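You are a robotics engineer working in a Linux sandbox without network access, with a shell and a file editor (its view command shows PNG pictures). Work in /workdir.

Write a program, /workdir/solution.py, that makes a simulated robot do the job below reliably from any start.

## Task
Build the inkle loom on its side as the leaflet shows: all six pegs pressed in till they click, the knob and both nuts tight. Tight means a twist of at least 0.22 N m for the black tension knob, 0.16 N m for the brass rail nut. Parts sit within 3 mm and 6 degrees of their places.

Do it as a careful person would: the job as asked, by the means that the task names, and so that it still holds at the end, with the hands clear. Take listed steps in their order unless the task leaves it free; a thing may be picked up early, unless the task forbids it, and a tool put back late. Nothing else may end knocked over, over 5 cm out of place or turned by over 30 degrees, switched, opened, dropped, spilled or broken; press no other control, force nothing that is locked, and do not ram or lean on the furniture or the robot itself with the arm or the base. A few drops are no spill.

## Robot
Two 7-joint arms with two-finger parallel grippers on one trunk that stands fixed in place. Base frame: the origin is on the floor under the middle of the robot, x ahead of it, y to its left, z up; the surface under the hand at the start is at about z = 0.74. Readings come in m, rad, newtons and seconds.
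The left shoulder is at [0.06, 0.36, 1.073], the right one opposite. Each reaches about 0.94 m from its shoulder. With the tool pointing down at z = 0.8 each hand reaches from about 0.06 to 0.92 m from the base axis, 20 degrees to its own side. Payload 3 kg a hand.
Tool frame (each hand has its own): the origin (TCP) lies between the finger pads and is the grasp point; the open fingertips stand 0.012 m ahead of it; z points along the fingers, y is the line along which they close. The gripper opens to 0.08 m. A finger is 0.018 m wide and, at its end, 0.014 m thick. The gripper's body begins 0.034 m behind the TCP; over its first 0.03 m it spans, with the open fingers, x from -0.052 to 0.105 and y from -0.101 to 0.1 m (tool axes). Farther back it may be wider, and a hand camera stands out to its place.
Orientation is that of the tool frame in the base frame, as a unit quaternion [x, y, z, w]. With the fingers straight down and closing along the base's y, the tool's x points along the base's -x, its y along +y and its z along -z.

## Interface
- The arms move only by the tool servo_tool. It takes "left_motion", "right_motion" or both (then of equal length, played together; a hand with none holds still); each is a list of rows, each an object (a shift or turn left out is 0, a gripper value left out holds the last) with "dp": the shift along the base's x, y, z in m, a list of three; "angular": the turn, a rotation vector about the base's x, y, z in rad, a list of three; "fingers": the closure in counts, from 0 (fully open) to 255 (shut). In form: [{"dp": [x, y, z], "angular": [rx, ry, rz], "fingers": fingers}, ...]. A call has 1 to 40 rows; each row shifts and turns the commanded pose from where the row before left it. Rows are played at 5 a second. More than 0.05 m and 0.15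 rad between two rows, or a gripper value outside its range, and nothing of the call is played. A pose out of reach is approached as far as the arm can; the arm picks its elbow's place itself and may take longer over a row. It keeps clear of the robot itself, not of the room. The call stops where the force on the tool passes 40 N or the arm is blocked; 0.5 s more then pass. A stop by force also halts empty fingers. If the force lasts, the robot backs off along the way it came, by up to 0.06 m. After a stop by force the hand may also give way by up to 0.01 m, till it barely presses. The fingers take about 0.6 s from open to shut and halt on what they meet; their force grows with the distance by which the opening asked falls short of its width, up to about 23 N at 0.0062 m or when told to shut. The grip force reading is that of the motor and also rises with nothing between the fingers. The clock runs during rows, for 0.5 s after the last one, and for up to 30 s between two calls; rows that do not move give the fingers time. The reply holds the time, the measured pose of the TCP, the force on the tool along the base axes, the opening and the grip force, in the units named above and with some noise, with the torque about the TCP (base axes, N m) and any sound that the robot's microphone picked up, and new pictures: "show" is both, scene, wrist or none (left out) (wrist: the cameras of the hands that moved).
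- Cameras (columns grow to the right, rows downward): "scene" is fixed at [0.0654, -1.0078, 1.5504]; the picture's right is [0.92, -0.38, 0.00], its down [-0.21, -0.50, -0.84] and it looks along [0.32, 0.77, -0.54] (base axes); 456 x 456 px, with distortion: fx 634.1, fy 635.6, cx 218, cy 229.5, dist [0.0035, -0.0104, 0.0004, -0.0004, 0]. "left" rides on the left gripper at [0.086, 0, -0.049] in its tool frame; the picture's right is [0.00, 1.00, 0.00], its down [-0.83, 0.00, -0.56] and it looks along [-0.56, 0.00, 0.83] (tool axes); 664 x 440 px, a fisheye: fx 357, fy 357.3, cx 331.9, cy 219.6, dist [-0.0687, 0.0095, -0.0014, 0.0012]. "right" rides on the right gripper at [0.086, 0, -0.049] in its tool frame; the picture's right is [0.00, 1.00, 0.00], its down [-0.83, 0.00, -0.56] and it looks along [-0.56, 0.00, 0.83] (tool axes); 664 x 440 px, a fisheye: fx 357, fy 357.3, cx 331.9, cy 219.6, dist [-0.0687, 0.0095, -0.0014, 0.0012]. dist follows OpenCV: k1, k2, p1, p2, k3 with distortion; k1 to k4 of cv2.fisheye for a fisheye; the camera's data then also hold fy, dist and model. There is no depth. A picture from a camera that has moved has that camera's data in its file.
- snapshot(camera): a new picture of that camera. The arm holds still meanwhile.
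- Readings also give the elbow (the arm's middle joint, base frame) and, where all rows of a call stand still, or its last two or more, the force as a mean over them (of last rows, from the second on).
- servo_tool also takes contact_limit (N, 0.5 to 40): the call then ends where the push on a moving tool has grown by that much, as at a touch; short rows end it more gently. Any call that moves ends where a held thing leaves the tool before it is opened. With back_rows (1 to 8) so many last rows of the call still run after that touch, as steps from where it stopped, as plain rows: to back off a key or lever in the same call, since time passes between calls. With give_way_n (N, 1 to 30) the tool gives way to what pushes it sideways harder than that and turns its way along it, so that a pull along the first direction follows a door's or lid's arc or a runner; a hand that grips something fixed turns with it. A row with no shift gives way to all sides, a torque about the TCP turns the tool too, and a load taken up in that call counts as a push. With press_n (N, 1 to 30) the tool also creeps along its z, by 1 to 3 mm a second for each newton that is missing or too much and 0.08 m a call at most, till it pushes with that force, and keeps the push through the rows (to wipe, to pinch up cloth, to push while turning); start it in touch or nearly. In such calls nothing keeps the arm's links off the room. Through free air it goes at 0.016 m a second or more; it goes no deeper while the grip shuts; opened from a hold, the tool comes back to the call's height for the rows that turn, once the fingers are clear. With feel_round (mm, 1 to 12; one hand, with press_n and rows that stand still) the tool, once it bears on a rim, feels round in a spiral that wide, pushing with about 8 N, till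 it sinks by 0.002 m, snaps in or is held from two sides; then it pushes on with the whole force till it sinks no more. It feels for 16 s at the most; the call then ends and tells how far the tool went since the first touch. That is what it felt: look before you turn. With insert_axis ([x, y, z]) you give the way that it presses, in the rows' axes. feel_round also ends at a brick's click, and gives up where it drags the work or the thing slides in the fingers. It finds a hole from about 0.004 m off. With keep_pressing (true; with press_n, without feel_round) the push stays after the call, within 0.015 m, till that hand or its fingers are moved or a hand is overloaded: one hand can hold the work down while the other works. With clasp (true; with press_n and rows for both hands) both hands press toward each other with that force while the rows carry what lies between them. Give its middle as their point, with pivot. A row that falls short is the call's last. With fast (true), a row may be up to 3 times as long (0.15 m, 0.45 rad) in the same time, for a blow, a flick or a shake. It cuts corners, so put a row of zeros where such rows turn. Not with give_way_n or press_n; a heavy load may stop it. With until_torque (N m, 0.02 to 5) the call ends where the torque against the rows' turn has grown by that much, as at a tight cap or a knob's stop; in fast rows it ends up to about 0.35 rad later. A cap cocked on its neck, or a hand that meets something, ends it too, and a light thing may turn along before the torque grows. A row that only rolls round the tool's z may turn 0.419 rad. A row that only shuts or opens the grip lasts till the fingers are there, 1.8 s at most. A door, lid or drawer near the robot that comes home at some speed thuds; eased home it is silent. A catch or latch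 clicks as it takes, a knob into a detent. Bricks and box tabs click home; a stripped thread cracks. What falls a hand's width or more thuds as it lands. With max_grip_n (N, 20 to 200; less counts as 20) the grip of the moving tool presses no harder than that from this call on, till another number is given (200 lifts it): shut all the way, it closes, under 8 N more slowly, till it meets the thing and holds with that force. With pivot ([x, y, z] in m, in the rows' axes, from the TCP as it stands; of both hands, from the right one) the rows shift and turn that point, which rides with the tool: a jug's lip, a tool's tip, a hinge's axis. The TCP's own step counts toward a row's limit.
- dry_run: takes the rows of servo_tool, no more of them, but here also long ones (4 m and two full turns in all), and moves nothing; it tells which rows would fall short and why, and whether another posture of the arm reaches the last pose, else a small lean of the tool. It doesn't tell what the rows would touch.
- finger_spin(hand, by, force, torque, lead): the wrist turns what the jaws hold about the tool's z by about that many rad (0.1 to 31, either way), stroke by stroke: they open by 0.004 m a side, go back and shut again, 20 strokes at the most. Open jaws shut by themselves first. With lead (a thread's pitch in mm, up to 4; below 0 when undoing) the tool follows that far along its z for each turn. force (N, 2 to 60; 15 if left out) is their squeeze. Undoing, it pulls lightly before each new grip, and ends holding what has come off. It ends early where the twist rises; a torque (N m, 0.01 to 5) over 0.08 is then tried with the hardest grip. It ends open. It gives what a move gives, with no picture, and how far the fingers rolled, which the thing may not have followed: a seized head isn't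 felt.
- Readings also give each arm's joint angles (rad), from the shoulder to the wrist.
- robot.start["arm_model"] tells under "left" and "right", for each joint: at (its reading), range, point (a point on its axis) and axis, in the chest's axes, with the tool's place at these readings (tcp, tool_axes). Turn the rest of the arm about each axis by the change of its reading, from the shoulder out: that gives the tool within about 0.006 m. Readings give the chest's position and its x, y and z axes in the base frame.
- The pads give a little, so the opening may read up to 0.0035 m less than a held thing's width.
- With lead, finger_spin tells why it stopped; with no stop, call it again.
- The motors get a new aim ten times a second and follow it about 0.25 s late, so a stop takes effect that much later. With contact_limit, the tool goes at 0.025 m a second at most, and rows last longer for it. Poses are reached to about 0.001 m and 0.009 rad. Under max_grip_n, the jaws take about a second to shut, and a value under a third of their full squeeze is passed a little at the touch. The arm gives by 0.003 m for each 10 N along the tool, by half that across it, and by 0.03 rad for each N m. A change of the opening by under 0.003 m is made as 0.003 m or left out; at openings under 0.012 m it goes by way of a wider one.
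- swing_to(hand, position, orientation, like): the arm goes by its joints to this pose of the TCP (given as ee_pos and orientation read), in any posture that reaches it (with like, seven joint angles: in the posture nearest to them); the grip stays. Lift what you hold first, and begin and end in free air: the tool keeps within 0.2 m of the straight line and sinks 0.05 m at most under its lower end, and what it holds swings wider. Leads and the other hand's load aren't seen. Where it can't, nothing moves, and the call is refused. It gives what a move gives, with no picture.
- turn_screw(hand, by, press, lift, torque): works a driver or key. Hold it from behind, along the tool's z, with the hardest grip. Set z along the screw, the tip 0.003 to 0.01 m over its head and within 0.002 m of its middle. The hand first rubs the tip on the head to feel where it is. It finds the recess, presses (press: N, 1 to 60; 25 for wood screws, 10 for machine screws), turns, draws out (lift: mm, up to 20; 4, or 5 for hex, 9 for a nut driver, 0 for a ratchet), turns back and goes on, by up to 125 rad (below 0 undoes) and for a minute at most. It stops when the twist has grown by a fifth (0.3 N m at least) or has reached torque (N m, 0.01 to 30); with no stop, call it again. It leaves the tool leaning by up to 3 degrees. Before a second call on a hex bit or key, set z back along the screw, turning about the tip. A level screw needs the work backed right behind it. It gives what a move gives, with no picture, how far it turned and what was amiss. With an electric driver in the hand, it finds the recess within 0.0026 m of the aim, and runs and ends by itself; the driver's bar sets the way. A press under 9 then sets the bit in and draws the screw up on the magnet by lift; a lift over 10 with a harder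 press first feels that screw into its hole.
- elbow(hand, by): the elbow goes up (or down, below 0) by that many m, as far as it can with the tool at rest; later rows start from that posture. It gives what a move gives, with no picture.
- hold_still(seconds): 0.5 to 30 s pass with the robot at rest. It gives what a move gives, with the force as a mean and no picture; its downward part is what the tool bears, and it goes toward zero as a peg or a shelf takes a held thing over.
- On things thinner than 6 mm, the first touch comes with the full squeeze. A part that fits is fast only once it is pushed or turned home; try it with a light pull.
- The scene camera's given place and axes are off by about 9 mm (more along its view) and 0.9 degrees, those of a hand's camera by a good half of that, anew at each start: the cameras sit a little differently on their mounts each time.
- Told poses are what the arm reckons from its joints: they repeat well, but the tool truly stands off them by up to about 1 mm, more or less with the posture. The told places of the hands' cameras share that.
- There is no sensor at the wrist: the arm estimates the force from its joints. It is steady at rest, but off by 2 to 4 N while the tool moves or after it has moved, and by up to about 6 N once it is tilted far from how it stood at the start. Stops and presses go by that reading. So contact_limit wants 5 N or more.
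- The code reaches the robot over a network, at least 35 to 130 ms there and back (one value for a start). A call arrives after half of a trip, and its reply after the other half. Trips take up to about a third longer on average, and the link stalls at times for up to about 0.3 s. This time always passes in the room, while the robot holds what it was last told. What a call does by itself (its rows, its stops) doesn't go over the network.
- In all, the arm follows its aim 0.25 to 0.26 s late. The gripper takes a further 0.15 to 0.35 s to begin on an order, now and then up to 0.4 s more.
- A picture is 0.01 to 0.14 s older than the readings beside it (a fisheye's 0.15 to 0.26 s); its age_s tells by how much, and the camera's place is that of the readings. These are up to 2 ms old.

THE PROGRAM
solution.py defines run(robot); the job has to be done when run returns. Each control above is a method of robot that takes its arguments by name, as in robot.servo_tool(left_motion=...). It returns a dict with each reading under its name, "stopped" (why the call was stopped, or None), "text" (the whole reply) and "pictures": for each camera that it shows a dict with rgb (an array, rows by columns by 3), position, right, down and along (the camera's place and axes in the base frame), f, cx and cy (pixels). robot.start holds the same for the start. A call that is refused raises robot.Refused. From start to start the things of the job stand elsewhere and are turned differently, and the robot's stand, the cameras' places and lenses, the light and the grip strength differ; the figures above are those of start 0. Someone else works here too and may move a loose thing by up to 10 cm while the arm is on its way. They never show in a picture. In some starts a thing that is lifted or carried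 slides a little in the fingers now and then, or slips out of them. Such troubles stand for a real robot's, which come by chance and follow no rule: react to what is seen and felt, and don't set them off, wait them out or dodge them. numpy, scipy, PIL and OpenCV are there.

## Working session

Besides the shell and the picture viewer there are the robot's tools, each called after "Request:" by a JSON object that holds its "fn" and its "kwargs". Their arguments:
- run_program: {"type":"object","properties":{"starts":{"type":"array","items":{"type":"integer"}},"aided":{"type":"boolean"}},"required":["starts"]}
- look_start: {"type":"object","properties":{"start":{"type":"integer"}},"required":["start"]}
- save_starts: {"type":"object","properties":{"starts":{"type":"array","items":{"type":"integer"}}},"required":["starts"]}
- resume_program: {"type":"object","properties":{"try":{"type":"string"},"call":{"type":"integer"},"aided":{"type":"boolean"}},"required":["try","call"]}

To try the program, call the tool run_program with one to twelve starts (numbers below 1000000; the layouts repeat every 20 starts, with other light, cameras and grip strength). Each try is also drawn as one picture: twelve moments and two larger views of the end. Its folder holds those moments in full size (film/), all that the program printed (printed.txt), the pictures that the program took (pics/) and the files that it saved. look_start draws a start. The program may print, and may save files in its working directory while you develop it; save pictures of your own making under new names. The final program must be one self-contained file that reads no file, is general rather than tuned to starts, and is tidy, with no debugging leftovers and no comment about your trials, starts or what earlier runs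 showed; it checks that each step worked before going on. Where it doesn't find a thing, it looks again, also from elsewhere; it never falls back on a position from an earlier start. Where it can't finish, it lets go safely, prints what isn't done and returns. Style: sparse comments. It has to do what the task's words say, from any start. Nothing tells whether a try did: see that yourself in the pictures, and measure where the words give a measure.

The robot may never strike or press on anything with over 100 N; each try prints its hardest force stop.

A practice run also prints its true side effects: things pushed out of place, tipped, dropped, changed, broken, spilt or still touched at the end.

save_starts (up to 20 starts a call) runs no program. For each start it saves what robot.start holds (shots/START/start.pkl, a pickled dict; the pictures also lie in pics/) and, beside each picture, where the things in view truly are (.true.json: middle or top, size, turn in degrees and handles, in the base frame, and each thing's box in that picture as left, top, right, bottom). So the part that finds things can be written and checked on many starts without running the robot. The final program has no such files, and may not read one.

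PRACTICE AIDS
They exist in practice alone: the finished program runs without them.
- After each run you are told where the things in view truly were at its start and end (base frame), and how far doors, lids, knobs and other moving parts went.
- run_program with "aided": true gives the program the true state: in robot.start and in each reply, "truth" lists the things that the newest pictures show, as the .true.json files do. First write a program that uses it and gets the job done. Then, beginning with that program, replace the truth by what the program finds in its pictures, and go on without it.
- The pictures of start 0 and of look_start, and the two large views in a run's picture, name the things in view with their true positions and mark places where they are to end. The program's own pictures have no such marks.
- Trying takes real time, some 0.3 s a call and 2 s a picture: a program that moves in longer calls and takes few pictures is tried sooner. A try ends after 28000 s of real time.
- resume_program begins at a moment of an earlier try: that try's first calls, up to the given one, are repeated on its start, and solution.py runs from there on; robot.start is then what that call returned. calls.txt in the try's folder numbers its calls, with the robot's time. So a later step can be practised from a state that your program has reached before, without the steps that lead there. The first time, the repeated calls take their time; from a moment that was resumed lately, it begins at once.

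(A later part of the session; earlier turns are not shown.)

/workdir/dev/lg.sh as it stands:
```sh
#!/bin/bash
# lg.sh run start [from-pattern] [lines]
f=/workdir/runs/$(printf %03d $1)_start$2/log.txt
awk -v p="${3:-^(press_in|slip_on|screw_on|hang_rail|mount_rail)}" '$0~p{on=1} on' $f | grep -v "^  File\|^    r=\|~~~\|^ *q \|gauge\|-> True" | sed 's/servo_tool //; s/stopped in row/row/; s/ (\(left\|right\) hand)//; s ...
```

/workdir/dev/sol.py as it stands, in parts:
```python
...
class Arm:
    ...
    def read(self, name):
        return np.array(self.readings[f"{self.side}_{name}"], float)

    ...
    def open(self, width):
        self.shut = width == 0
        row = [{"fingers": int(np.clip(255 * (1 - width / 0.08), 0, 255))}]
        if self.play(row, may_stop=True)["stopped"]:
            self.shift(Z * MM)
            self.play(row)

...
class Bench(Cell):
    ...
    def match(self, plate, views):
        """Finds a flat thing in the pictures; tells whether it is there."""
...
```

Request:
{"fn": "run_program", "kwargs": {"starts": [142,143,124,125,126,131,132,133,134,136,138,139], "aided": true}}

```text
start 142: the program ran to its end; ended at 1904 s after 1162 calls; force stops 0; side effects: none; picture: runs/037_start142/film.png
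truly, at the start (base frame, m): loom frame middle [0.492, 0.011, 0.812], turned -78.0 degrees; steel loom washer middle [0.375, -0.223, 0.758], turned -90.0 degrees; dark tension sleeve middle [0.396, -0.336, 0.785], turned -175.0 degrees; dark side rail middle [0.272, 0.159, 0.76], turned 95.0 degrees; warp peg middle [0.385, 0.352, 0.801], turned -90.0 degrees; warp peg middle [0.385, 0.297, 0.801], turned -90.0 degrees; warp peg middle [0.445, 0.352, 0.801], turned -90.0 degrees; warp peg middle [0.445, 0.297, 0.801], turned -90.0 degrees; warp peg middle [0.505, 0.352, 0.801], turned -90.0 degrees; warp peg middle [0.505, 0.297, 0.801], turned -90.0 degrees; black tension knob middle [0.558, -0.295, 0.758], turned 124.0 degrees; brass rail nut middle [0.528, -0.37, 0.752], turned 3.0 degrees; brass rail nut middle [0.563, -0.224, 0.758], turned 22.0 degrees; green project board middle [0.435, 0.027, 0.748], turned -90.0 degrees; warp peg holder middle [0.445, 0.325, 0.759], turned -90.0 degrees; loom leaflet middle [0.752, -0.083, 0.873], turned -91.0 degrees
truly, at the end (base frame, m): loom frame middle [0.483, 0.009, 0.812], turned -83.0 degrees; dark tension sleeve middle [0.51, 0.139, 0.807], turned 180.0 degrees; dark side rail middle [0.412, 0.002, 0.855], turned 97.0 degrees; warp peg middle [0.552, 0.053, 0.803], turned -125.0 degrees; warp peg middle [0.571, -0.111, 0.803], turned -95.0 degrees; warp peg middle [0.509, -0.119, 0.803], turned -95.0 degrees; warp peg middle [0.42, -0.064, 0.803], turned -95.0 degrees; black tension knob middle [0.51, 0.138, 0.85], turned 95.0 degrees; brass rail nut middle [0.431, -0.158, 0.869], turned -125.0 degrees; brass rail nut middle [0.394, 0.16, 0.869], turned -4.0 degrees; swift arm middle [0.53, 0.742, 0.748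], turned -90.0 degrees; swift knob middle [0.64, 0.667, 0.757], turned -90.0 degrees; brass collar middle [0.64, 0.737, 0.746], turned -90.0 degrees; warp peg holder middle [0.445, 0.325, 0.759], turned -90.0 degrees; white glide washer middle [0.64, 0.817, 0.755], turned -90.0 degrees; washer rest middle [0.64, 0.817, 0.746], turned -90.0 degrees
Trying again, as the rail slipped out of the fingers.
Trying again, as the fingers missed the nut.
The loom is built.

start 143: the program ran to its end; ended at 1707 s after 1051 calls; force stops 0; side effects: none; picture: runs/037_start143/film.png
truly, at the start (base frame, m): loom frame middle [0.468, 0.074, 0.812], turned -88.0 degrees; steel loom washer middle [0.379, -0.178, 0.758], turned -88.0 degrees; dark tension sleeve middle [0.567, -0.288, 0.785], turned -22.0 degrees; dark side rail middle [0.286, 0.138, 0.762], turned -99.0 degrees; warp peg middle [0.373, 0.397, 0.801], turned -88.0 degrees; warp peg middle [0.374, 0.342, 0.801], turned -88.0 degrees; warp peg middle [0.433, 0.398, 0.801], turned -88.0 degrees; warp peg middle [0.434, 0.343, 0.801], turned -88.0 degrees; warp peg middle [0.493, 0.4, 0.801], turned -88.0 degrees; warp peg middle [0.494, 0.345, 0.801], turned -88.0 degrees; black tension knob middle [0.501, -0.197, 0.758], turned -3.0 degrees; brass rail nut middle [0.385, -0.336, 0.748], turned 14.0 degrees; brass rail nut middle [0.397, -0.225, 0.758], turned -45.0 degrees; green project board middle [0.432, 0.073, 0.748], turned -88.0 degrees; warp peg holder middle [0.434, 0.371, 0.759], turned -88.0 degrees; loom leaflet middle [0.765, 0.1, 0.873], turned -96.0 degrees
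truly, at the end (base frame, m): loom frame middle [0.453, 0.082, 0.812], turned -95.0 degrees; steel loom washer middle [0.506, 0.203, 0.77], turned -94.0 degrees; dark tension sleeve middle [0.506, 0.203, 0.807], turned -28.0 degrees; dark side rail middle [0.383, 0.089, 0.855], turned -95.0 degrees; warp peg middle [0.53, 0.111, 0.803], turned -94.0 degrees; warp peg middle [0.516, -0.054, 0.803], turned -139.0 degrees; warp peg middle [0.467, 0.116, 0.803], turned -95.0 degrees; warp peg middle [0.454, -0.048, 0.803], turned -80.0 degrees; warp peg middle [0.386, 0.123, 0.803], turned -110.0 degrees; warp peg middle [0.377, 0.023, 0.803], turned -95.0 degrees; black tension knob middle [0.506, 0.203, 0.85], turned -35.0 degrees; brass rail nut middle [0.369, -0.071, 0.869], turned -111.0 degrees; brass rail nut middle [0.396, 0.247, 0.869], turned -72.0 degrees; swift arm middle [0.53, 0.792, 0.748], turned -90.0 degrees; warp peg holder middle [0.434, 0.371, 0.759], turned -88.0 degrees; swift knob middle [0.64, 0.717, 0.757], turned -90.0 degrees
The loom is built.

start 124: the program ran to its end; ended at 1705 s after 1040 calls; force stops 0; side effects: none; picture: runs/037_start124/film.png
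truly, at the start (base frame, m): loom frame middle [0.571, 0.127, 0.812], turned -90.0 degrees; steel loom washer middle [0.475, -0.123, 0.758], turned -90.0 degrees; dark tension sleeve middle [0.482, -0.287, 0.754], turned 179.0 degrees; dark side rail middle [0.385, -0.001, 0.762], turned 80.0 degrees; warp peg middle [0.485, 0.452, 0.801], turned -90.0 degrees; warp peg middle [0.485, 0.397, 0.801], turned -90.0 degrees; warp peg middle [0.545, 0.452, 0.801], turned -90.0 degrees; warp peg middle [0.545, 0.397, 0.801], turned -90.0 degrees; warp peg middle [0.605, 0.452, 0.801], turned -90.0 degrees; warp peg middle [0.605, 0.397, 0.801], turned -90.0 degrees; black tension knob middle [0.654, -0.212, 0.758], turned 119.0 degrees; brass rail nut middle [0.676, -0.147, 0.758], turned 100.0 degrees; brass rail nut middle [0.541, -0.157, 0.758], turned 88.0 degrees; warp peg holder middle [0.545, 0.425, 0.759], turned -90.0 degrees; green project board middle [0.535, 0.127, 0.748], turned -90.0 degrees; loom leaflet middle [0.888, 0.129, 0.873], turned -92.0 degrees
truly, at the end (base frame, m): loom frame middle [0.56, 0.136, 0.812], turned -93.0 degrees; steel loom washer middle [0.609, 0.259, 0.77], turned -94.0 degrees; dark tension sleeve middle [0.609, 0.258, 0.807], turned 2.0 degrees; dark side rail middle [0.489, 0.14, 0.855], turned 87.0 degrees; warp peg middle [0.636, 0.167, 0.803], turned -93.0 degrees; warp peg middle [0.486, 0.075, 0.803], turned -94.0 degrees; warp peg middle [0.491, 0.175, 0.803], turned -94.0 degrees; warp peg middle [0.573, 0.17, 0.803], turned -94.0 degrees; black tension knob middle [0.61, 0.258, 0.85], turned 96.0 degrees; brass rail nut middle [0.499, 0.3, 0.869], turned 94.0 degrees; warp peg holder middle [0.545, 0.424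, 0.759], turned -90.0 degrees; swift arm middle [0.63, 0.842, 0.748], turned -90.0 degrees
Trying again, as the fingers missed the knob.
The loom is built.

start 125: the program ran to its end; ended at 1779 s after 1120 calls; force stops 0; side effects: none; picture: runs/037_start125/film.png
truly, at the start (base frame, m): loom frame middle [0.471, -0.073, 0.812], turned -90.0 degrees; steel loom washer middle [0.375, -0.323, 0.758], turned -90.0 degrees; dark tension sleeve middle [0.502, -0.341, 0.785], turned -38.0 degrees; dark side rail middle [0.329, -0.022, 0.763], turned 85.0 degrees; warp peg middle [0.385, 0.252, 0.801], turned -90.0 degrees; warp peg middle [0.385, 0.197, 0.801], turned -90.0 degrees; warp peg middle [0.445, 0.252, 0.801], turned -90.0 degrees; warp peg middle [0.445, 0.197, 0.801], turned -90.0 degrees; warp peg middle [0.505, 0.252, 0.801], turned -90.0 degrees; warp peg middle [0.505, 0.197, 0.801], turned -90.0 degrees; black tension knob middle [0.408, -0.456, 0.75], turned -32.0 degrees; brass rail nut middle [0.366, -0.381, 0.758], turned 111.0 degrees; brass rail nut middle [0.541, -0.283, 0.758], turned 12.0 degrees; warp peg holder middle [0.445, 0.225, 0.759], turned -90.0 degrees; green project board middle [0.435, -0.073, 0.748], turned -90.0 degrees; loom leaflet middle [0.781, -0.051, 0.873], turned -101.0 degrees
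truly, at the end (base frame, m): loom frame middle [0.46, -0.069, 0.812], turned -95.0 degrees; steel loom washer middle [0.512, 0.052, 0.77], turned -95.0 degrees; dark tension sleeve middle [0.513, 0.052, 0.807], turned -44.0 degrees; dark side rail middle [0.389, -0.062, 0.855], turned 85.0 degrees; warp peg middle [0.537, -0.04, 0.803], turned -95.0 degrees; warp peg middle [0.523, -0.204, 0.802], turned -80.0 degrees; warp peg middle [0.474, -0.035, 0.803], turned -95.0 degrees; warp peg middle [0.461, -0.199, 0.802], turned -95.0 degrees; warp peg middle [0.392, -0.028, 0.803], turned -95.0 degrees; warp peg middle [0.384, -0.128, 0.802], turned -95.0 degrees; black tension knob middle [0.512, 0.052, 0.85], turned 49.0 degrees; brass rail nut middle [0.403, 0.097, 0.869], turned 77.0 degrees; brass rail nut middle [0.376, -0.222, 0.869], turned -48.0 degrees; swift arm middle [0.53, 0.642, 0.748], turned -90.0 degrees; swift knob middle [0.64, 0.567, 0.757], turned -90.0 degrees; brass collar middle [0.64, 0.637, 0.746], turned -90.0 degrees
Trying again, as the knob slipped out of the fingers.
The loom is built.

start 126: the program ran to its end; ended at 1780 s after 1029 calls; force stops 0; side effects: none; picture: runs/037_start126/film.png
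truly, at the start (base frame, m): loom frame middle [0.468, 0.061, 0.812], turned 91.0 degrees; steel loom washer middle [0.375, -0.173, 0.758], turned -90.0 degrees; dark tension sleeve middle [0.579, -0.223, 0.785], turned 172.0 degrees; dark side rail middle [0.26, 0.058, 0.752], turned -89.0 degrees; warp peg middle [0.385, 0.402, 0.801], turned -90.0 degrees; warp peg middle [0.385, 0.347, 0.801], turned -90.0 degrees; warp peg middle [0.445, 0.402, 0.801], turned -90.0 degrees; warp peg middle [0.445, 0.347, 0.801], turned -90.0 degrees; warp peg middle [0.505, 0.402, 0.801], turned -90.0 degrees; warp peg middle [0.505, 0.347, 0.801], turned -90.0 degrees; black tension knob middle [0.359, -0.237, 0.758], turned 178.0 degrees; brass rail nut middle [0.424, -0.157, 0.758], turned 46.0 degrees; brass rail nut middle [0.355, -0.307, 0.748], turned -63.0 degrees; green project board middle [0.435, 0.077, 0.748], turned -90.0 degrees; warp peg holder middle [0.445, 0.375, 0.759], turned -90.0 degrees; loom leaflet middle [0.777, 0.036, 0.873], turned -93.0 degrees
truly, at the end (base frame, m): loom frame middle [0.472, 0.061, 0.812], turned 91.0 degrees; steel loom washer middle [0.433, -0.064, 0.77], turned -90.0 degrees; dark tension sleeve middle [0.432, -0.065, 0.807], turned 172.0 degrees; dark side rail middle [0.544, 0.062, 0.855], turned -89.0 degrees; warp peg middle [0.462, 0.026, 0.803], turned -89.0 degrees; warp peg middle [0.544, 0.027, 0.803], turned -89.0 degrees; warp peg middle [0.459, 0.191, 0.803], turned -90.0 degrees; warp peg middle [0.542, 0.127, 0.803], turned -90.0 degrees; warp peg middle [0.396, 0.19, 0.803], turned -90.0 degrees; warp peg middle [0.399, 0.025, 0.803], turned -90.0 degrees; black tension knob middle [0.432, -0.065, 0.85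], turned 160.0 degrees; brass rail nut middle [0.546, -0.098, 0.869], turned 10.0 degrees; brass rail nut middle [0.541, 0.222, 0.869], turned -85.0 degrees; swift arm middle [0.53, 0.792, 0.748], turned -90.0 degrees; warp peg holder middle [0.445, 0.375, 0.759], turned -90.0 degrees; swift knob middle [0.64, 0.717, 0.757], turned -90.0 degrees
Trying again, as the knob is not where it was.
The loom is built.

start 131: the program ran to its end; ended at 1767 s after 990 calls; force stops 0; side effects: none; picture: runs/037_start131/film.png
truly, at the start (base frame, m): loom frame middle [0.492, -0.076, 0.812], turned -87.0 degrees; steel loom washer middle [0.425, -0.323, 0.758], turned -90.0 degrees; dark tension sleeve middle [0.626, -0.165, 0.785], turned -106.0 degrees; dark side rail middle [0.315, -0.023, 0.754], turned -90.0 degrees; warp peg middle [0.435, 0.252, 0.801], turned -90.0 degrees; warp peg middle [0.435, 0.197, 0.801], turned -90.0 degrees; warp peg middle [0.495, 0.252, 0.801], turned -90.0 degrees; warp peg middle [0.495, 0.197, 0.801], turned -90.0 degrees; warp peg middle [0.555, 0.252, 0.801], turned -90.0 degrees; warp peg middle [0.555, 0.197, 0.801], turned -90.0 degrees; black tension knob middle [0.468, -0.458, 0.75], turned 4.0 degrees; brass rail nut middle [0.522, -0.346, 0.758], turned -164.0 degrees; brass rail nut middle [0.607, -0.415, 0.758], turned -155.0 degrees; warp peg holder middle [0.495, 0.225, 0.759], turned -90.0 degrees; green project board middle [0.485, -0.073, 0.748], turned -90.0 degrees; loom leaflet middle [0.797, -0.109, 0.873], turned -91.0 degrees
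truly, at the end (base frame, m): loom frame middle [0.481, -0.076, 0.812], turned -92.0 degrees; steel loom washer middle [0.528, 0.047, 0.77], turned -79.0 degrees; dark tension sleeve middle [0.527, 0.046, 0.807], turned -109.0 degrees; dark side rail middle [0.41, -0.073, 0.855], turned -92.0 degrees; warp peg middle [0.556, -0.044, 0.803], turned -94.0 degrees; warp peg middle [0.55, -0.209, 0.803], turned -106.0 degrees; warp peg middle [0.493, -0.042, 0.803], turned -94.0 degrees; warp peg middle [0.487, -0.207, 0.803], turned -102.0 degrees; warp peg middle [0.411, -0.039, 0.804], turned -94.0 degrees; warp peg middle [0.407, -0.139, 0.803], turned -169.0 degrees; black tension knob middle [0.527, 0.047, 0.85], turned -24.0 degrees; brass rail nut middle [0.416, 0.086, 0.869], turned 173.0 degrees; brass rail nut middle [0.404, -0.234, 0.869], turned 178.0 degrees
Trying again, as the knob is not where it was.
The loom is built.

start 132: the program ran to its end; ended at 1473 s after 916 calls; force stops 0; side effects: none; picture: runs/037_start132/film.png
truly, at the start (base frame, m): loom frame middle [0.555, -0.054, 0.812], turned 95.0 degrees; steel loom washer middle [0.425, -0.273, 0.758], turned -90.0 degrees; dark tension sleeve middle [0.63, -0.354, 0.785], turned -111.0 degrees; dark side rail middle [0.308, 0.172, 0.752], turned -89.0 degrees; warp peg middle [0.435, 0.302, 0.801], turned -90.0 degrees; warp peg middle [0.435, 0.247, 0.801], turned -90.0 degrees; warp peg middle [0.495, 0.302, 0.801], turned -90.0 degrees; warp peg middle [0.495, 0.247, 0.801], turned -90.0 degrees; warp peg middle [0.555, 0.302, 0.801], turned -90.0 degrees; warp peg middle [0.555, 0.247, 0.801], turned -90.0 degrees; black tension knob middle [0.495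, -0.273, 0.758], turned -90.0 degrees; brass rail nut middle [0.567, -0.323, 0.758], turned 81.0 degrees; brass rail nut middle [0.42, -0.319, 0.758], turned -96.0 degrees; warp peg holder middle [0.495, 0.275, 0.759], turned -90.0 degrees; green project board middle [0.485, -0.023, 0.748], turned -90.0 degrees; loom leaflet middle [0.837, -0.027, 0.873], turned -92.0 degrees
truly, at the end (base frame, m): loom frame middle [0.56, -0.053, 0.812], turned 90.0 degrees; steel loom washer middle [0.519, -0.178, 0.77], turned -110.0 degrees; dark tension sleeve middle [0.518, -0.178, 0.807], turned -116.0 degrees; dark side rail middle [0.631, -0.053, 0.855], turned -90.0 degrees; warp peg middle [0.631, 0.012, 0.803], turned -64.0 degrees; warp peg middle [0.631, -0.088, 0.802], turned -95.0 degrees; warp peg middle [0.548, 0.077, 0.804], turned -94.0 degrees; warp peg middle [0.549, -0.088, 0.803], turned -95.0 degrees; warp peg middle [0.485, 0.077, 0.803], turned -94.0 degrees; warp peg middle [0.486, -0.088, 0.803], turned -94.0 degrees; black tension knob middle [0.518, -0.178, 0.85], turned -120.0 degrees; brass rail nut middle [0.63, 0.107, 0.869], turned 52.0 degrees; brass rail nut middle [0.631, -0.213, 0.869], turned -125.0 degrees; swift arm middle [0.58, 0.692, 0.748], turned -90.0 degrees
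The loom is built.

start 133: the program ran to its end; ended at 1804 s after 1043 calls; force stops 0; side effects: none; picture: runs/037_start133/film.png
truly, at the start (base frame, m): loom frame middle [0.571, -0.023, 0.812], turned -90.0 degrees; steel loom washer middle [0.475, -0.273, 0.758], turned -90.0 degrees; dark tension sleeve middle [0.661, -0.294, 0.785], turned 80.0 degrees; dark side rail middle [0.405, -0.023, 0.763], turned -90.0 degrees; warp peg middle [0.485, 0.302, 0.801], turned -90.0 degrees; warp peg middle [0.485, 0.247, 0.801], turned -90.0 degrees; warp peg middle [0.545, 0.302, 0.801], turned -90.0 degrees; warp peg middle [0.545, 0.247, 0.801], turned -90.0 degrees; warp peg middle [0.605, 0.302, 0.801], turned -90.0 degrees; warp peg middle [0.605, 0.247, 0.801], turned -90.0 degrees; black tension knob middle [0.519, -0.406, 0.753], turned 28.0 degrees; brass rail nut middle [0.642, -0.417, 0.752], turned -174.0 degrees; brass rail nut middle [0.531, -0.345, 0.758], turned -132.0 degrees; warp peg holder middle [0.545, 0.274, 0.759], turned -90.0 degrees; green project board middle [0.535, -0.023, 0.748], turned -90.0 degrees; loom leaflet middle [0.873, 0.058, 0.873], turned -85.0 degrees
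truly, at the end (base frame, m): loom frame middle [0.556, -0.024, 0.812], turned -96.0 degrees; steel loom washer middle [0.611, 0.095, 0.77], turned -96.0 degrees; dark tension sleeve middle [0.61, 0.095, 0.807], turned 74.0 degrees; dark side rail middle [0.485, -0.016, 0.855], turned -96.0 degrees; warp peg middle [0.633, 0.003, 0.803], turned -96.0 degrees; warp peg middle [0.616, -0.161, 0.803], turned -81.0 degrees; warp peg middle [0.571, 0.009, 0.802], turned -96.0 degrees; warp peg middle [0.553, -0.155, 0.803], turned -96.0 degrees; black tension knob middle [0.611, 0.096, 0.85], turned 124.0 degrees; brass rail nut middle [0.469, -0.176, 0.869], turned -75.0 degrees; brass rail nut middle [0.502, 0.142, 0.869], turned -115.0 degrees; swift arm middle [0.63, 0.692, 0.748], turned -90.0 degrees
The loom is built.

start 134: the program ran to its end; ended at 2071 s after 1624 calls; force stops 0; side effects: none; picture: runs/037_start134/film.png
truly, at the start (base frame, m): loom frame middle [0.623, -0.024, 0.812], turned -89.0 degrees; steel loom washer middle [0.533, -0.276, 0.758], turned -89.0 degrees; dark tension sleeve middle [0.718, -0.315, 0.785], turned 39.0 degrees; dark side rail middle [0.419, -0.264, 0.752], turned -89.0 degrees; warp peg middle [0.53, 0.299, 0.801], turned -89.0 degrees; warp peg middle [0.531, 0.244, 0.801], turned -89.0 degrees; warp peg middle [0.59, 0.3, 0.801], turned -89.0 degrees; warp peg middle [0.591, 0.245, 0.801], turned -89.0 degrees; warp peg middle [0.65, 0.301, 0.801], turned -89.0 degrees; warp peg middle [0.651, 0.246, 0.801], turned -89.0 degrees; black tension knob middle [0.649, -0.294, 0.758], turned 103.0 degrees; brass rail nut middle [0.578, -0.37, 0.758], turned -145.0 degrees; brass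 rail nut middle [0.695, -0.417, 0.752], turned -175.0 degrees; warp peg holder middle [0.591, 0.273, 0.759], turned -89.0 degrees; green project board middle [0.587, -0.025, 0.748], turned -89.0 degrees
truly, at the end (base frame, m): loom frame middle [0.624, -0.022, 0.816], turned -89.0 degrees; steel loom washer middle [0.534, -0.275, 0.767], turned -80.0 degrees; dark tension sleeve middle [0.884, -0.388, 0.754], turned -37.0 degrees; dark side rail middle [0.404, -0.263, 0.746], turned -91.0 degrees; warp peg middle [0.697, 0.015, 0.805], turned -89.0 degrees; warp peg middle [0.701, -0.15, 0.805], turned -88.0 degrees; warp peg middle [0.634, 0.013, 0.807], turned -88.0 degrees; warp peg middle [0.638, -0.152, 0.807], turned -89.0 degrees; warp peg middle [0.552, 0.011, 0.81], turned -89.0 degrees; warp peg middle [0.554, -0.089, 0.81], turned -104.0 degrees; black tension knob middle [0.678, -0.279, 0.761], turned -18.0 degrees; brass rail nut middle [0.609, -0.364, 0.766], turned 84.0 degrees; brass rail nut middle [0.695, -0.417, 0.752], turned -175.0 degrees; swift arm middle [0.68, 0.692, 0.748], turned -90.0 degrees
Trying again, as the frame is not where it was.
Trying again, as the washer is not in sight.
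Trying again, as the washer is not in sight.
Trying again, as the washer is not in sight.
Trying again, as the washer is not in sight.
Trying again, as the washer is not in sight.
Trying again, as the washer is not in sight.
Trying again, as the washer is not in sight.
Trying again, as the washer is not in sight.
Giving up, as the washer is not in sight. Not done: washer, sleeve, knob, rail, nut, nut.

start 136: the program ran to its end; ended at 1590 s after 1294 calls; force stops 0; side effects: none; picture: runs/037_start136/film.png
truly, at the start (base frame, m): loom frame middle [0.656, -0.002, 0.812], turned 81.0 degrees; steel loom washer middle [0.525, -0.273, 0.758], turned -90.0 degrees; dark tension sleeve middle [0.585, -0.338, 0.785], turned 107.0 degrees; dark side rail middle [0.468, 0.26, 0.758], turned 94.0 degrees; warp peg middle [0.535, 0.302, 0.801], turned -90.0 degrees; warp peg middle [0.535, 0.247, 0.801], turned -90.0 degrees; warp peg middle [0.595, 0.302, 0.801], turned -90.0 degrees; warp peg middle [0.595, 0.247, 0.801], turned -90.0 degrees; warp peg middle [0.655, 0.302, 0.801], turned -90.0 degrees; warp peg middle [0.655, 0.247, 0.801], turned -90.0 degrees; black tension knob middle [0.516, -0.372, 0.758], turned -70.0 degrees; brass rail nut middle [0.638, -0.365, 0.758], turned -56.0 degrees; brass rail nut middle [0.663, -0.416, 0.748], turned -116.0 degrees; warp peg holder middle [0.595, 0.275, 0.759], turned -90.0 degrees; green project board middle [0.585, -0.023, 0.748], turned -90.0 degrees; loom leaflet middle [0.909, 0.023, 0.873], turned -87.0 degrees
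truly, at the end (base frame, m): loom frame middle [0.656, -0.002, 0.812], turned 81.0 degrees; steel loom washer middle [0.525, -0.273, 0.758], turned -90.0 degrees; dark tension sleeve middle [0.585, -0.338, 0.785], turned 107.0 degrees; dark side rail middle [0.468, 0.26, 0.758], turned 94.0 degrees; warp peg middle [0.535, 0.302, 0.801], turned -90.0 degrees; warp peg middle [0.696, -0.152, 0.778], turned 106.0 degrees; warp peg middle [0.595, 0.302, 0.801], turned -90.0 degrees; warp peg middle [0.595, 0.247, 0.801], turned -90.0 degrees; warp peg middle [0.655, 0.302, 0.801], turned -90.0 degrees; warp peg middle [0.655, 0.247, 0.801], turned -90.0 degrees; black tension knob middle [0.516, -0.372, 0.758], turned -70.0 degrees; brass rail nut middle [0.638, -0.365, 0.758], turned -56.0 degrees; brass rail nut middle [0.663, -0.416, 0.748], turned -116.0 degrees; swift arm middle [0.68, 0.692, 0.748], turned -90.0 degrees
Trying again, as the peg slipped out of the fingers.
Trying again, as the peg is not in sight.
Trying again, as the peg is not in sight.
Trying again, as the peg is not in sight.
Trying again, as the peg is not in sight.
Trying again, as the peg is not in sight.
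Trying again, as the peg is not in sight.
Trying again, as the peg is not in sight.
Trying again, as the peg is not in sight.
Giving up, as the peg is not in sight. Not done: peg, peg, peg, peg, peg, peg, washer, sleeve, knob, rail, nut, nut.

start 138: the program ran to its end; ended at 1578 s after 982 calls; force stops 0; side effects: none; picture: runs/037_start138/film.png
truly, at the start (base frame, m): loom frame middle [0.518, -0.08, 0.812], turned -92.0 degrees; steel loom washer middle [0.412, -0.326, 0.758], turned -92.0 degrees; dark tension sleeve middle [0.59, -0.312, 0.785], turned -54.0 degrees; dark side rail middle [0.352, -0.073, 0.763], turned -92.0 degrees; warp peg middle [0.444, 0.248, 0.801], turned -92.0 degrees; warp peg middle [0.442, 0.193, 0.801], turned -92.0 degrees; warp peg middle [0.504, 0.246, 0.801], turned -92.0 degrees; warp peg middle [0.502, 0.191, 0.801], turned -92.0 degrees; warp peg middle [0.564, 0.244, 0.801], turned -92.0 degrees; warp peg middle [0.562, 0.189, 0.801], turned -92.0 degrees; black tension knob middle [0.567, -0.464, 0.753], turned -77.0 degrees; brass rail nut middle [0.5, -0.335, 0.758], turned -16.0 degrees; brass rail nut middle [0.479, -0.426, 0.758], turned -163.0 degrees; warp peg holder middle [0.503, 0.219, 0.759], turned -92.0 degrees; loom leaflet middle [0.786, 0.019, 0.873], turned -91.0 degrees; green project board middle [0.482, -0.078, 0.748], turned -92.0 degrees
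truly, at the end (base frame, m): loom frame middle [0.507, -0.089, 0.812], turned -95.0 degrees; steel loom washer middle [0.56, 0.031, 0.77], turned -95.0 degrees; dark tension sleeve middle [0.56, 0.031, 0.807], turned -57.0 degrees; dark side rail middle [0.437, -0.084, 0.855], turned -95.0 degrees; warp peg middle [0.584, -0.061, 0.803], turned -95.0 degrees; warp peg middle [0.569, -0.225, 0.802], turned -64.0 degrees; warp peg middle [0.521, -0.055, 0.803], turned -96.0 degrees; warp peg middle [0.506, -0.22, 0.803], turned -94.0 degrees; warp peg middle [0.439, -0.048, 0.803], turned -95.0 degrees; warp peg middle [0.43, -0.148, 0.803], turned -109.0 degrees; black tension knob middle [0.56, 0.032, 0.85], turned -14.0 degrees; brass rail nut middle [0.451, 0.077, 0.869], turned -42.0 degrees; brass rail nut middle [0.422, -0.242, 0.869], turned 170.0 degrees; swift arm middle [0.58, 0.642, 0.748], turned -90.0 degrees; swift knob middle [0.69, 0.567, 0.757], turned -90.0 degrees; brass collar middle [0.69, 0.637, 0.746], turned -90.0 degrees
The loom is built.

start 139: the program ran to its end; ended at 2166 s after 1195 calls; force stops 0; side effects: none; picture: runs/037_start139/film.png
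truly, at the start (base frame, m): loom frame middle [0.521, -0.023, 0.812], turned -90.0 degrees; steel loom washer middle [0.425, -0.273, 0.758], turned -90.0 degrees; dark tension sleeve middle [0.487, -0.285, 0.785], turned -76.0 degrees; dark side rail middle [0.361, -0.047, 0.763], turned 81.0 degrees; warp peg middle [0.435, 0.302, 0.801], turned -90.0 degrees; warp peg middle [0.435, 0.247, 0.801], turned -90.0 degrees; warp peg middle [0.495, 0.302, 0.801], turned -90.0 degrees; warp peg middle [0.495, 0.247, 0.801], turned -90.0 degrees; warp peg middle [0.555, 0.302, 0.801], turned -90.0 degrees; warp peg middle [0.555, 0.247, 0.801], turned -90.0 degrees; black tension knob middle [0.596, -0.416, 0.748], turned -179.0 degrees; brass rail nut middle [0.416, -0.426, 0.748], turned -146.0 degrees; brass rail nut middle [0.576, -0.356, 0.758], turned -154.0 degrees; warp peg holder middle [0.495, 0.275, 0.759], turned -90.0 degrees; loom leaflet middle [0.806, -0.146, 0.873], turned -82.0 degrees; green project board middle [0.485, -0.023, 0.748], turned -90.0 degrees
truly, at the end (base frame, m): loom frame middle [0.514, -0.031, 0.812], turned -92.0 degrees; steel loom washer middle [0.561, 0.093, 0.77], turned -95.0 degrees; dark tension sleeve middle [0.56, 0.093, 0.807], turned -78.0 degrees; dark side rail middle [0.442, -0.028, 0.855], turned 88.0 degrees; warp peg middle [0.589, 0.002, 0.803], turned -93.0 degrees; warp peg middle [0.583, -0.163, 0.803], turned -92.0 degrees; warp peg middle [0.526, 0.004, 0.803], turned -92.0 degrees; warp peg middle [0.52, -0.161, 0.803], turned -92.0 degrees; black tension knob middle [0.56, 0.093, 0.85], turned 155.0 degrees; brass rail nut middle [0.437, -0.188, 0.869], turned 28.0 degrees; brass rail nut middle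 [0.448, 0.132, 0.869], turned -159.0 degrees; swift arm middle [0.58, 0.692, 0.748], turned -90.0 degrees; swift knob middle [0.69, 0.617, 0.757], turned -90.0 degrees
Trying again, as the nut is not where it was.
The loom is built.
```

```bash
cd /workdir; grep -n "slip_on washer" runs/037_start134/log.txt | head -2; dev/lg.sh 037 134 "slip_on washer" 75 | cut -c1-200
```

```text
205:slip_on washer (-125, 113) [#393 p40 t449]
231:slip_on washer (-125, 113) [#461 p47 t542]awk: fatal: cannot open file `/workdir/runs/031_start134/log.txt' for reading: No such file or directory
```

View /workdir/runs/037_start134/film.png

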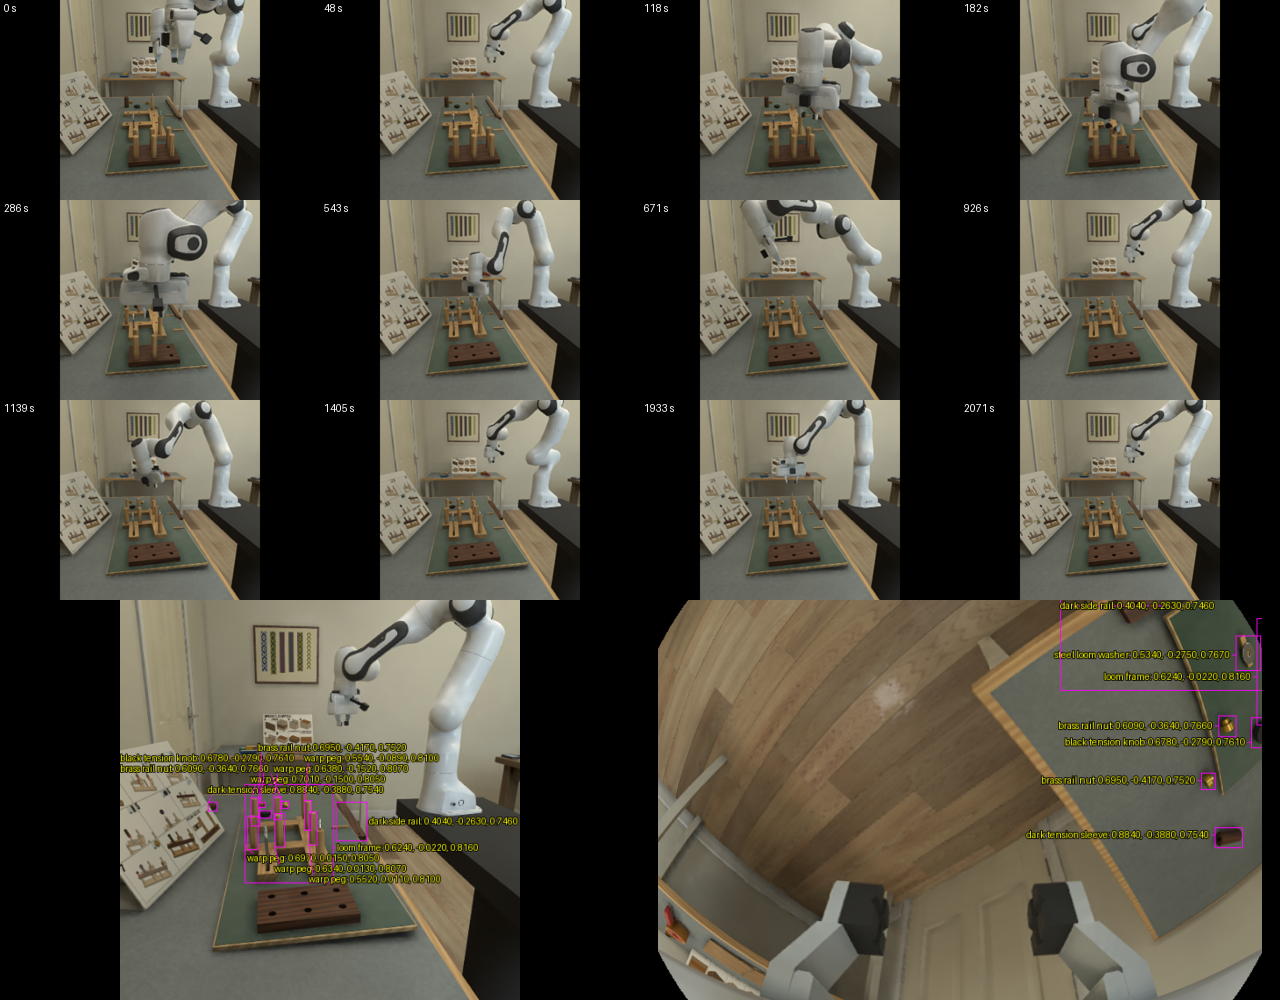

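```bash
cd /workdir; sed -n 1,30p runs/037_start134/log.txt | cut -c1-170; echo ...; sed -n 165,262p runs/037_start134/log.txt | cut -c1-190
```

```text
survey [#0 p0 t0]
 match board [#8 p1 t9]
  fit board q0.65 moved [-4.1 -4.2 -0.1] turn [ 0.   0.  -0.3]  p1
  -> True
 match frame [#8 p1 t9]
  fit frame q0.78 moved [-0.5  0.6  0.7] turn [-0.  -0.  -0.6] err[-7.5 -0.7  0.2] tilt 0.0/0 p1
  -> True
 calibrate right [#13 p2 t15]
  fit frame q0.83 moved [ 8.2  1.3 -0.3] turn [ 0.   0.  -0.2] err[ 0.7  0.4 -0.1] tilt 0.0/0 p7
  q frame 0.84
  q frame 0.82
  q frame 0.79
  q frame 0.83
  q frame 0.88
 calibrate left [#48 p8 t53]
  fit frame q0.81 moved [ 0.3 -1.1 -0.3] turn [-0.  -0.   0.2] err[ 1.  -0.5 -0.5] tilt 0.0/0 p13
  q frame 0.79
  q frame 0.76
  q frame 0.79
  q frame 0.85
  q frame 0.87
 match board [#75 p13 t80]
  fit board q0.72 moved [-1.7 -3.6 -1.3] turn [ 0.   0.  -0.7]  p13
  -> True
 match holder [#75 p13 t80]
  fit holder q0.80 moved [1.5 2.8 0.3] turn [-0.   0.   1.2] err[ 0.5 -0.2  0.3] tilt 0.0/0 p13
  -> True
 match rail [#75 p13 t80]
  fit rail q0.41 moved [-0.9  0.7 -0.1] turn [-0.  -0.   1.4] err[ 2.1  3.7 11.9] tilt 0.0/26 p13
  -> True
...
   #327 servo_tool left [554.9 -90.9 847.7] F [-0.2, -0.5, -0.8] Tz 0.04 w 0.0177 stopped in row 3 (left hand): touch
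  press 14 [#327 p36 t377]
    #328 servo_tool left [555.  -90.9 847.7] F [-0.7, 0.2, 1.9] Tz 0.05 w 0.0177 
    #329 servo_tool left [555.  -91.  847.7] F [-1.4, 0.9, 6.5] Tz 0.03 w 0.0177 
    #330 servo_tool left [555.2 -91.1 847. ] F [-1.7, 1.3, 9.5] Tz 0.02 w 0.0177 
    #331 servo_tool left [555.3 -91.6 846.2] F [-1.9, 1.7, 12.0] Tz 0.04 w 0.0177 
    #332 servo_tool left [555.5 -91.5 845.5] F [-1.8, 1.2, 13.8] Tz 0.02 w 0.0177 
    #333 servo_tool left [554.4 -91.  845.5] F [1.8, -1.3, -0.7] Tz 0.07 w 0.0177 
   -> 0.002
 press 17 [#333 p36 t382]
   #334 servo_tool left [554.6 -90.9 845.5] F [0.0, -1.8, 2.8] Tz 0.02 w 0.0177 
   #335 servo_tool left [554.8 -91.2 845.5] F [-0.8, 0.0, 7.6] Tz 0.12 w 0.0177 
   #336 servo_tool left [554.6 -91.  845.5] F [-0.5, -0.5, 9.6] Tz 0.16 w 0.0177 
   #337 servo_tool left [554.5 -91.4 842.8] F [-0.7, 0.1, 10.1] Tz 0.17 w 0.0177  heard: snap
   #338 servo_tool left [553.9 -90.9 842.6] F [0.7, -1.1, 0.7] Tz 0.16 w 0.0177 
  -> 0.003
press_in peg (-35, 0) [#340 p36 t388]
 fetch peg (-35, 0) [#340 p36 t388]
  pick peg left yaw0.00 pitch-0.01 lean-0.00 local[ 0. -0. -6.] m0.04 [#340 p36 t388]
   fit holder q0.91 moved [ 0.3 -0.1  0.1] turn [-0.  -0.   0.1] err[ 1.1 -0.8 -0.3] tilt 0.0/0 p37
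   fit holder q0.94 moved [-0.3  0.2  0.3] turn [-0.  -0.   0.1] err[ 0.8 -0.6 -0.1] tilt 0.0/0 p38
   fit peg q0.52 moved [ 0.  0. -0.] turn [-0.  0. -0.] err[ 1.2 -0.5  0.3] tilt 0.4/0 p38
   q peg 0.39
   q peg 0.63
    #367 servo_tool left [651.4 300.9 840.8] F [-0.8, 0.0, 0.6] Tz 0.19 w 0.018 
 engage left (-35, 0) [#368 p38 t420]
  sight_peg left [#368 p38 t420]
   fit_best peg q0.72 moved [0.1 0.3 0.2] turn [ 0.6 -0.6] err[ 0.2 -0.2  0.3] tilt 0.8/1 p39
  fit frame q0.81 moved [-0.4  0.1  0.2] turn [-0.  -0.  -0.1] err[ 0.8 -0.5 -0.2] tilt 0.0/0 p40
   #383 servo_tool left [552.4   8.5 848.7] F [0.1, -1.3, -1.1] Tz -0.01 w 0.018 stopped in row 10 (left hand): touch
   #384 servo_tool left [552.6   8.5 847.9] F [-0.7, -0.8, 0.6] Tz 0.07 w 0.018 stopped in row 3 (left hand): touch
  press 14 [#384 p40 t441]
    #385 servo_tool left [552.7   8.8 847.9] F [-1.6, 0.7, 5.5] Tz -0.01 w 0.018 
    #386 servo_tool left [553.4   8.3 847.3] F [-1.9, 1.6, 7.9] Tz -0.09 w 0.018 
    #387 servo_tool left [553.1   8.7 846.9] F [-1.2, 0.4, 9.9] Tz -0.12 w 0.018 
    #388 servo_tool left [553.2   8.6 846.3] F [-1.5, 0.5, 11.9] Tz -0.1 w 0.018 
    #389 servo_tool left [553.    8.5 845.5] F [0.0, 0.7, 13.7] Tz -0.09 w 0.018 
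    #390 servo_tool left [552.9   8.5 841.9] F [1.2, 0.4, 11.3] Tz 0.15 w 0.018  heard: snap
    #391 servo_tool left [551.7   8.8 841.8] F [2.4, -0.7, 3.2] Tz 0.2 w 0.018 
   -> 0.006
slip_on washer (-125, 113) [#393 p40 t449]
 fetch washer (-125, 113) [#393 p40 t449]
  find washer [#393 p40 t449]
   examine washer [#393 p40 t449]
    recognise washer q0.62 [ 533.3 -275.7  758.7] err[0.3 0.3 0.7] tilt 0.0/0
    recognise sleeve q0.02 [ 522.  -142.9  757.2] err[-196.   172.1  -27.8] tilt 90.0/0
    recognise knob q0.49 [ 649.5 -293.3  761.7] err[0.5 0.7 0.7] tilt 0.0/0
    recognise nut q0.74 [ 578.3 -369.7  761.6] err[0.3 0.3 0.6] tilt 0.0/0
    -> True
  pick washer right yaw0.79 pitch0.00 lean-0.00 local[ 0.   0.  11.5] m-0.49 [#414 p43 t475]
   fit washer q0.59 moved [-0.  -0.1 -0.2] turn [ 0. -0.  0.] err[0.3 0.2 0.6] tilt 0.0/0 p45
   q washer 0.62
   q washer 0.57
    #438 servo_tool right [ 533.9 -276.   766.4] F [-0.8, -0.9, 0.0] Tz -0.75 w 0.0341 
 engage right (-125, 113) [#439 p45 t514]
  fit_best washer q0.21 moved [0.  0.3 1.3] turn [0.7 1.2] err[-0.7 -0.6  5.5] tilt 1.4/4 p46
  fit frame q0.43 moved [-1.1  3.6  1.2] turn [ 0.   0.  -0.2] err[-1.3  0.8 -3. ] tilt 0.0/2 p46
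  TROUBLE the frame is not where it was [#445 p46]
recover washer (-125, 113) [#445 p46 t521]
 find_plate frame [#445 p46 t521]
  match frame [#451 p47 t527]
   fit frame q0.53 moved [-0.3  1.   0.1] turn [-0.   0.  -0.8] err[ 0.7  0.5 -4.4] tilt 0.0/2 p47
   -> True
 set_down right [#451 p47 t527]
   #457 servo_tool right [ 533.6 -276.4  778.9] F [-2.4, 0.9, 1.8] Tz 0.22 w 0.0304 stopped in row 2 (right hand): touch
   #458 servo_tool right [ 533.6 -276.3  778.9] F [-3.3, 0.8, 1.7] Tz 0.19 w 0.0304 stopped in row 2 (right hand): touch
slip_on washer (-125, 113) [#461 p47 t542]
 fetch washer (-125, 113) [#461 p47 t542]
  find washer [#461 p47 t542]
   examine washer [#461 p47 t542]
    posture right [-0.6  0.1  0.7  2.6  0.3  0.4 -1.3] off [-0.7  0.   0.7  0.  -0.1 -0.   0.1] gap 0.271
    recognise washer q0.60 [ 534.7 -274.3  766.6] err[ 0.7  0.7 -0.4] tilt 0.0/2
    recognise washer q0.60 [ 534.7 -274.3  766.6] err[ 0.7  0.7 -0.4] tilt 0.0/2
    recognise washer q0.60 [ 534.7 -274.3  766.6] err[ 0.7  0.7 -0.4] tilt 0.0/2
    recognise washer q0.60 [ 534.7 -274.3  766.6] err[ 0.7  0.7 -0.4] tilt 0.0/2
    recognise sleeve q0.13 [ 619.8 -182.3  763.8] err[-264.2  205.7    9.8] tilt 90.0/90
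    recognise knob q0.11 [ 422.7 -310.5  757. ] err[-252.3  -31.4   -4.2] tilt 85.9/2
    recognise nut q0.60 [ 612.  -363.5  768.3] err[0.4 0.7 0.8] tilt 60.2/59
    -> False
   posture right [-0.8  0.1  0.8  1.9 -0.1  1.6  0.1] off [-0.8  0.   0.8  0.  -0.1  0.   0.1] gap 0.429
   recognise washer q0.77 [ 535.7 -272.6  758.9] err[ 1.7  2.4 -8.1] tilt 0.0/2
   recognise washer q0.06 [700.9 257.9 757.4] err[166.9 532.9  -9.6] tilt 0.0/2
   examine washer 0.700 [#485 p51 t573]
    posture right [-0.7 -0.1  0.9  2.8 -0.   0.2  0.3] off [-0.9 -0.   0.9  0.   0.2 -0.  -0.1] gap 0.299
    posture right [-0.4  0.5  0.7  2.  -0.6  1.3 -0.2] off [-0.7  0.1  0.7 -0.  -0.3  0.1  0.2] gap 0.223
    posture right [-1.1  0.4  1.1  2.4 -0.2  0.6 -1.6] off [-1.1  0.2  1.1  0.  -0.6 -0.   0.4] gap 0.280
    recognise washer q0.61 [ 534.6 -274.1  766.2] err[ 0.6  0.9 -0.8] tilt 0.0/2
    recognise washer q0.61 [ 534.6 -274.1  766.2] err[ 0.6  0.9 -0.8] tilt 0.0/2
    recognise washer q0.61 [ 534.6 -274.1  766.2] err[ 0.6  0.9 -0.8] tilt 0.0/2
    recognise washer q0.03 [ 418.7 -213.1  772.1] err[-115.3   61.9    5.1] tilt 36.7/2
    recognise washer q0.61 [ 534.6 -274.1  766.2] err[ 0.6  0.9 -0.8] tilt 0.0/2
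    recognise sleeve q0.14 [ 615.7 -195.9  786.6] err[-268.3  192.1   32.6] tilt 90.0/90
    recognise knob q0.03 [ 426.8 -305.4  785.9] err[-253.9  -27.5   25.6] tilt 102.9/2
    recognise nut q0.57 [ 612.1 -363.7  768.2] err[0.5 0.5 0.8] tilt 60.5/59
    -> False
   posture right [-0.5  0.5  0.7  1.4 -0.2  1.8  0.2] off [-0.5  0.1  0.7 -0.  -0.3  0.   0.2] gap 0.432
   recognise washer q0.76 [ 533.9 -273.3  762. ] err[-0.1  1.7 -5. ] tilt 0.0/2
   recognise washer q0.08 [ 376.9 -374.2  762. ] err[-157.1  -99.2   -5. ] tilt 0.0/2
```

```bash
cd /workdir; cat > dev/t30.py <<'E'
import re,glob,collections,numpy as np
W=collections.defaultdict(list)
for f in sorted(glob.glob('/workdir/runs/0[23]?_start*/log.txt')):
    r,s=re.search(r'(\d+)_start(\d+)',f).groups()
    if int(r)<25: continue
    L=open(f).read().split('\n')
    for i,l in enumerate(L):
        m=re.match(r' *pick (\w+) (\w+) (yaw\S+ pitch\S+ lean\S+) local\[(.*?)\]',l)
        if not m: continue
        g=[]
        for x in L[i+1:i+14]:
            if re.match(r' *(engage|lay|recover|pick|fetch)',x): break
            k=re.search(r'servo_tool \w+ \[(.*?)\] F \[(.*?)\] Tz (\S+) w (\S+) *$',x)
            if k: g.append((float(k[1].split()[2]),float(k[3]),float(k[4])*1000))
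        if g: W[m[1]].append(g[-1][1:])
        z=float(m[4].split()[2])
        if m[1]=='washer' and z>8.6: print(r,s,m[2],m[3],z,g,re.findall(r'err\[.*?\]',L[i+1]))
for k,v in W.items():
    v=np.array(v); print(k,len(v),'w',np.percentile(v[:,1],[0,2,10,50,90,98,100]).round(1),'Tz',np.percentile(abs(v[:,0]),[50,90,98,100]).round(2))
E
python3 dev/t30.py
```

```text
025 12 right yaw1.05 pitch0.00 lean0.00 13.0 [(769.8, -0.08, 30.4)] ['err[-0.5  1.4  0.1]']
025 19 left yaw-2.62 pitch0.00 lean-0.00 11.5 [(769.7, -0.02, 30.0)] ['err[ 0.5  0.7 -0.1]']
025 21 left yaw-2.36 pitch0.00 lean0.00 11.5 [(767.9, -1.55, 34.3)] ['err[-0.1 -0.5 -0.7]']
025 3 right yaw1.31 pitch0.00 lean0.00 13.0 [(769.4, 0.23, 30.4)] ['err[ 0.   0.7 -0.3]']
027 12 right yaw1.05 pitch0.00 lean-0.00 13.0 [(769.8, 0.02, 30.4)] ['err[-0.4  1.3  0. ]']
027 15 right yaw1.57 pitch0.00 lean0.00 13.0 [(769.0, 0.11, 30.8)] ['err[-1.  -0.9  0.3]']
027 23 right yaw1.31 pitch0.00 lean-0.00 13.0 [(770.0, 0.0, 30.599999999999998)] ['err[-0.9  0.6  0. ]']
027 31 right yaw1.31 pitch0.00 lean-0.00 13.0 [(770.1, 0.05, 30.5)] ['err[-0.1  0.2  0.5]']
029 1004 left yaw-2.36 pitch0.00 lean0.00 13.0 [(770.9, -0.04, 30.4)] ['err[-0.7  0.8 -0.1]']
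029 1008 left yaw-2.36 pitch0.00 lean-0.00 13.0 [(771.3, -0.1, 30.0)] ['err[-0.2  0.9 -0.5]']
029 1008 left yaw-1.56 pitch0.41 lean0.00 11.9 [(770.2, 0.14, 30.4)] ['err[-0.7  0.5 -1. ]']
029 101 left yaw-2.36 pitch0.00 lean-0.00 13.0 [(772.7, 0.0, 0.0), (770.6, 0.05, 29.9)] ['err[-0.4  0.2  0.6]']
029 1012 right yaw1.05 pitch0.00 lean0.00 13.0 [(772.2, 0.27, 0.0), (770.6, 0.33, 30.200000000000003)] ['err[-0.5  0.5  0. ]']
029 1015 right yaw1.83 pitch0.00 lean-0.00 13.0 [(769.4, 0.03, 30.4)] ['err[-0.3 -0.   0.5]']
029 1019 left yaw-2.62 pitch0.00 lean-0.00 13.0 [(770.6, 0.05, 30.200000000000003)] ['err[-0.5 -1.2  0.2]']
032 112 right yaw1.05 pitch0.00 lean0.00 11.5 [(769.5, 0.02, 30.200000000000003)] ['err[-0.3 -0.5  0.6]']
032 114 right yaw0.79 pitch0.00 lean-0.00 13.0 [(772.3, 0.01, 0.0), (770.9, 0.06, 0.0), (769.7, 0.12, 0.0)] ['err[-0.9 -0.7  0.6]']
032 114 right yaw1.57 pitch0.00 lean0.00 13.0 [(763.3, 0.05, 30.200000000000003)] ['err[-0.6 -0.3  0.8]']
032 115 right yaw0.79 pitch0.00 lean-0.00 11.5 [(770.5, 0.03, 30.3)] ['err[0.3 0.  0.5]']
032 119 left yaw-2.62 pitch0.00 lean-0.00 11.5 [(769.5, -0.05, 30.0)] ['err[-0.7  0.5  0.3]']
032 121 left yaw-2.36 pitch0.00 lean0.00 11.5 [(769.5, 0.14, 30.4)] ['err[1.  0.9 0.2]']
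032 123 right yaw1.31 pitch0.00 lean0.00 11.5 [(769.2, 0.28, 30.3)] ['err[-0.5 -1.1  0.4]']
037 124 left yaw-2.36 pitch0.00 lean-0.00 13.0 [(767.1, -1.16, 35.0), (768.0, -1.6, 34.9), (769.4, -0.1, 30.5)] ['err[ 1.2 -0.5 -0. ]']
037 131 right yaw1.57 pitch0.00 lean0.00 11.5 [(769.5, 0.18, 30.8)] []
037 132 right yaw1.05 pitch0.00 lean0.00 13.0 [(769.8, 0.07, 30.3)] []
037 134 right yaw0.79 pitch0.00 lean-0.00 11.5 [(766.4, -0.75, 34.1)] ['err[0.3 0.2 0.6]']
037 139 left yaw-2.62 pitch0.00 lean-0.00 13.0 [(767.2, -0.12, 30.5)] []
037 143 right yaw1.83 pitch0.00 lean-0.00 13.0 [(769.8, -0.1, 30.4)] []
peg 424 w [17.3 17.5 17.6 17.8 18.1 18.3 18.3] Tz [0.08 0.2  0.27 0.33]
washer 56 w [ 0.  29.9 30.2 30.4 30.7 33.8 34.3] Tz [0.08 0.24 0.71 1.55]
sleeve 53 w [26.7 26.7 26.9 27.  27.4 27.6 27.7] Tz [0.11 0.26 0.47 0.51]
knob 75 w [ 0.  36.5 36.5 36.7 37.2 37.4 37.4] Tz [0.08 0.2  0.29 0.36]
rail 55 w [31.3 31.4 31.5 31.7 32.6 33.  33. ] Tz [0.09 0.18 0.26 0.29]
nut 142 w [ 0.  22.6 22.7 23.  23.2 23.5 24.1] Tz [0.09 0.24 0.31 0.47]
```

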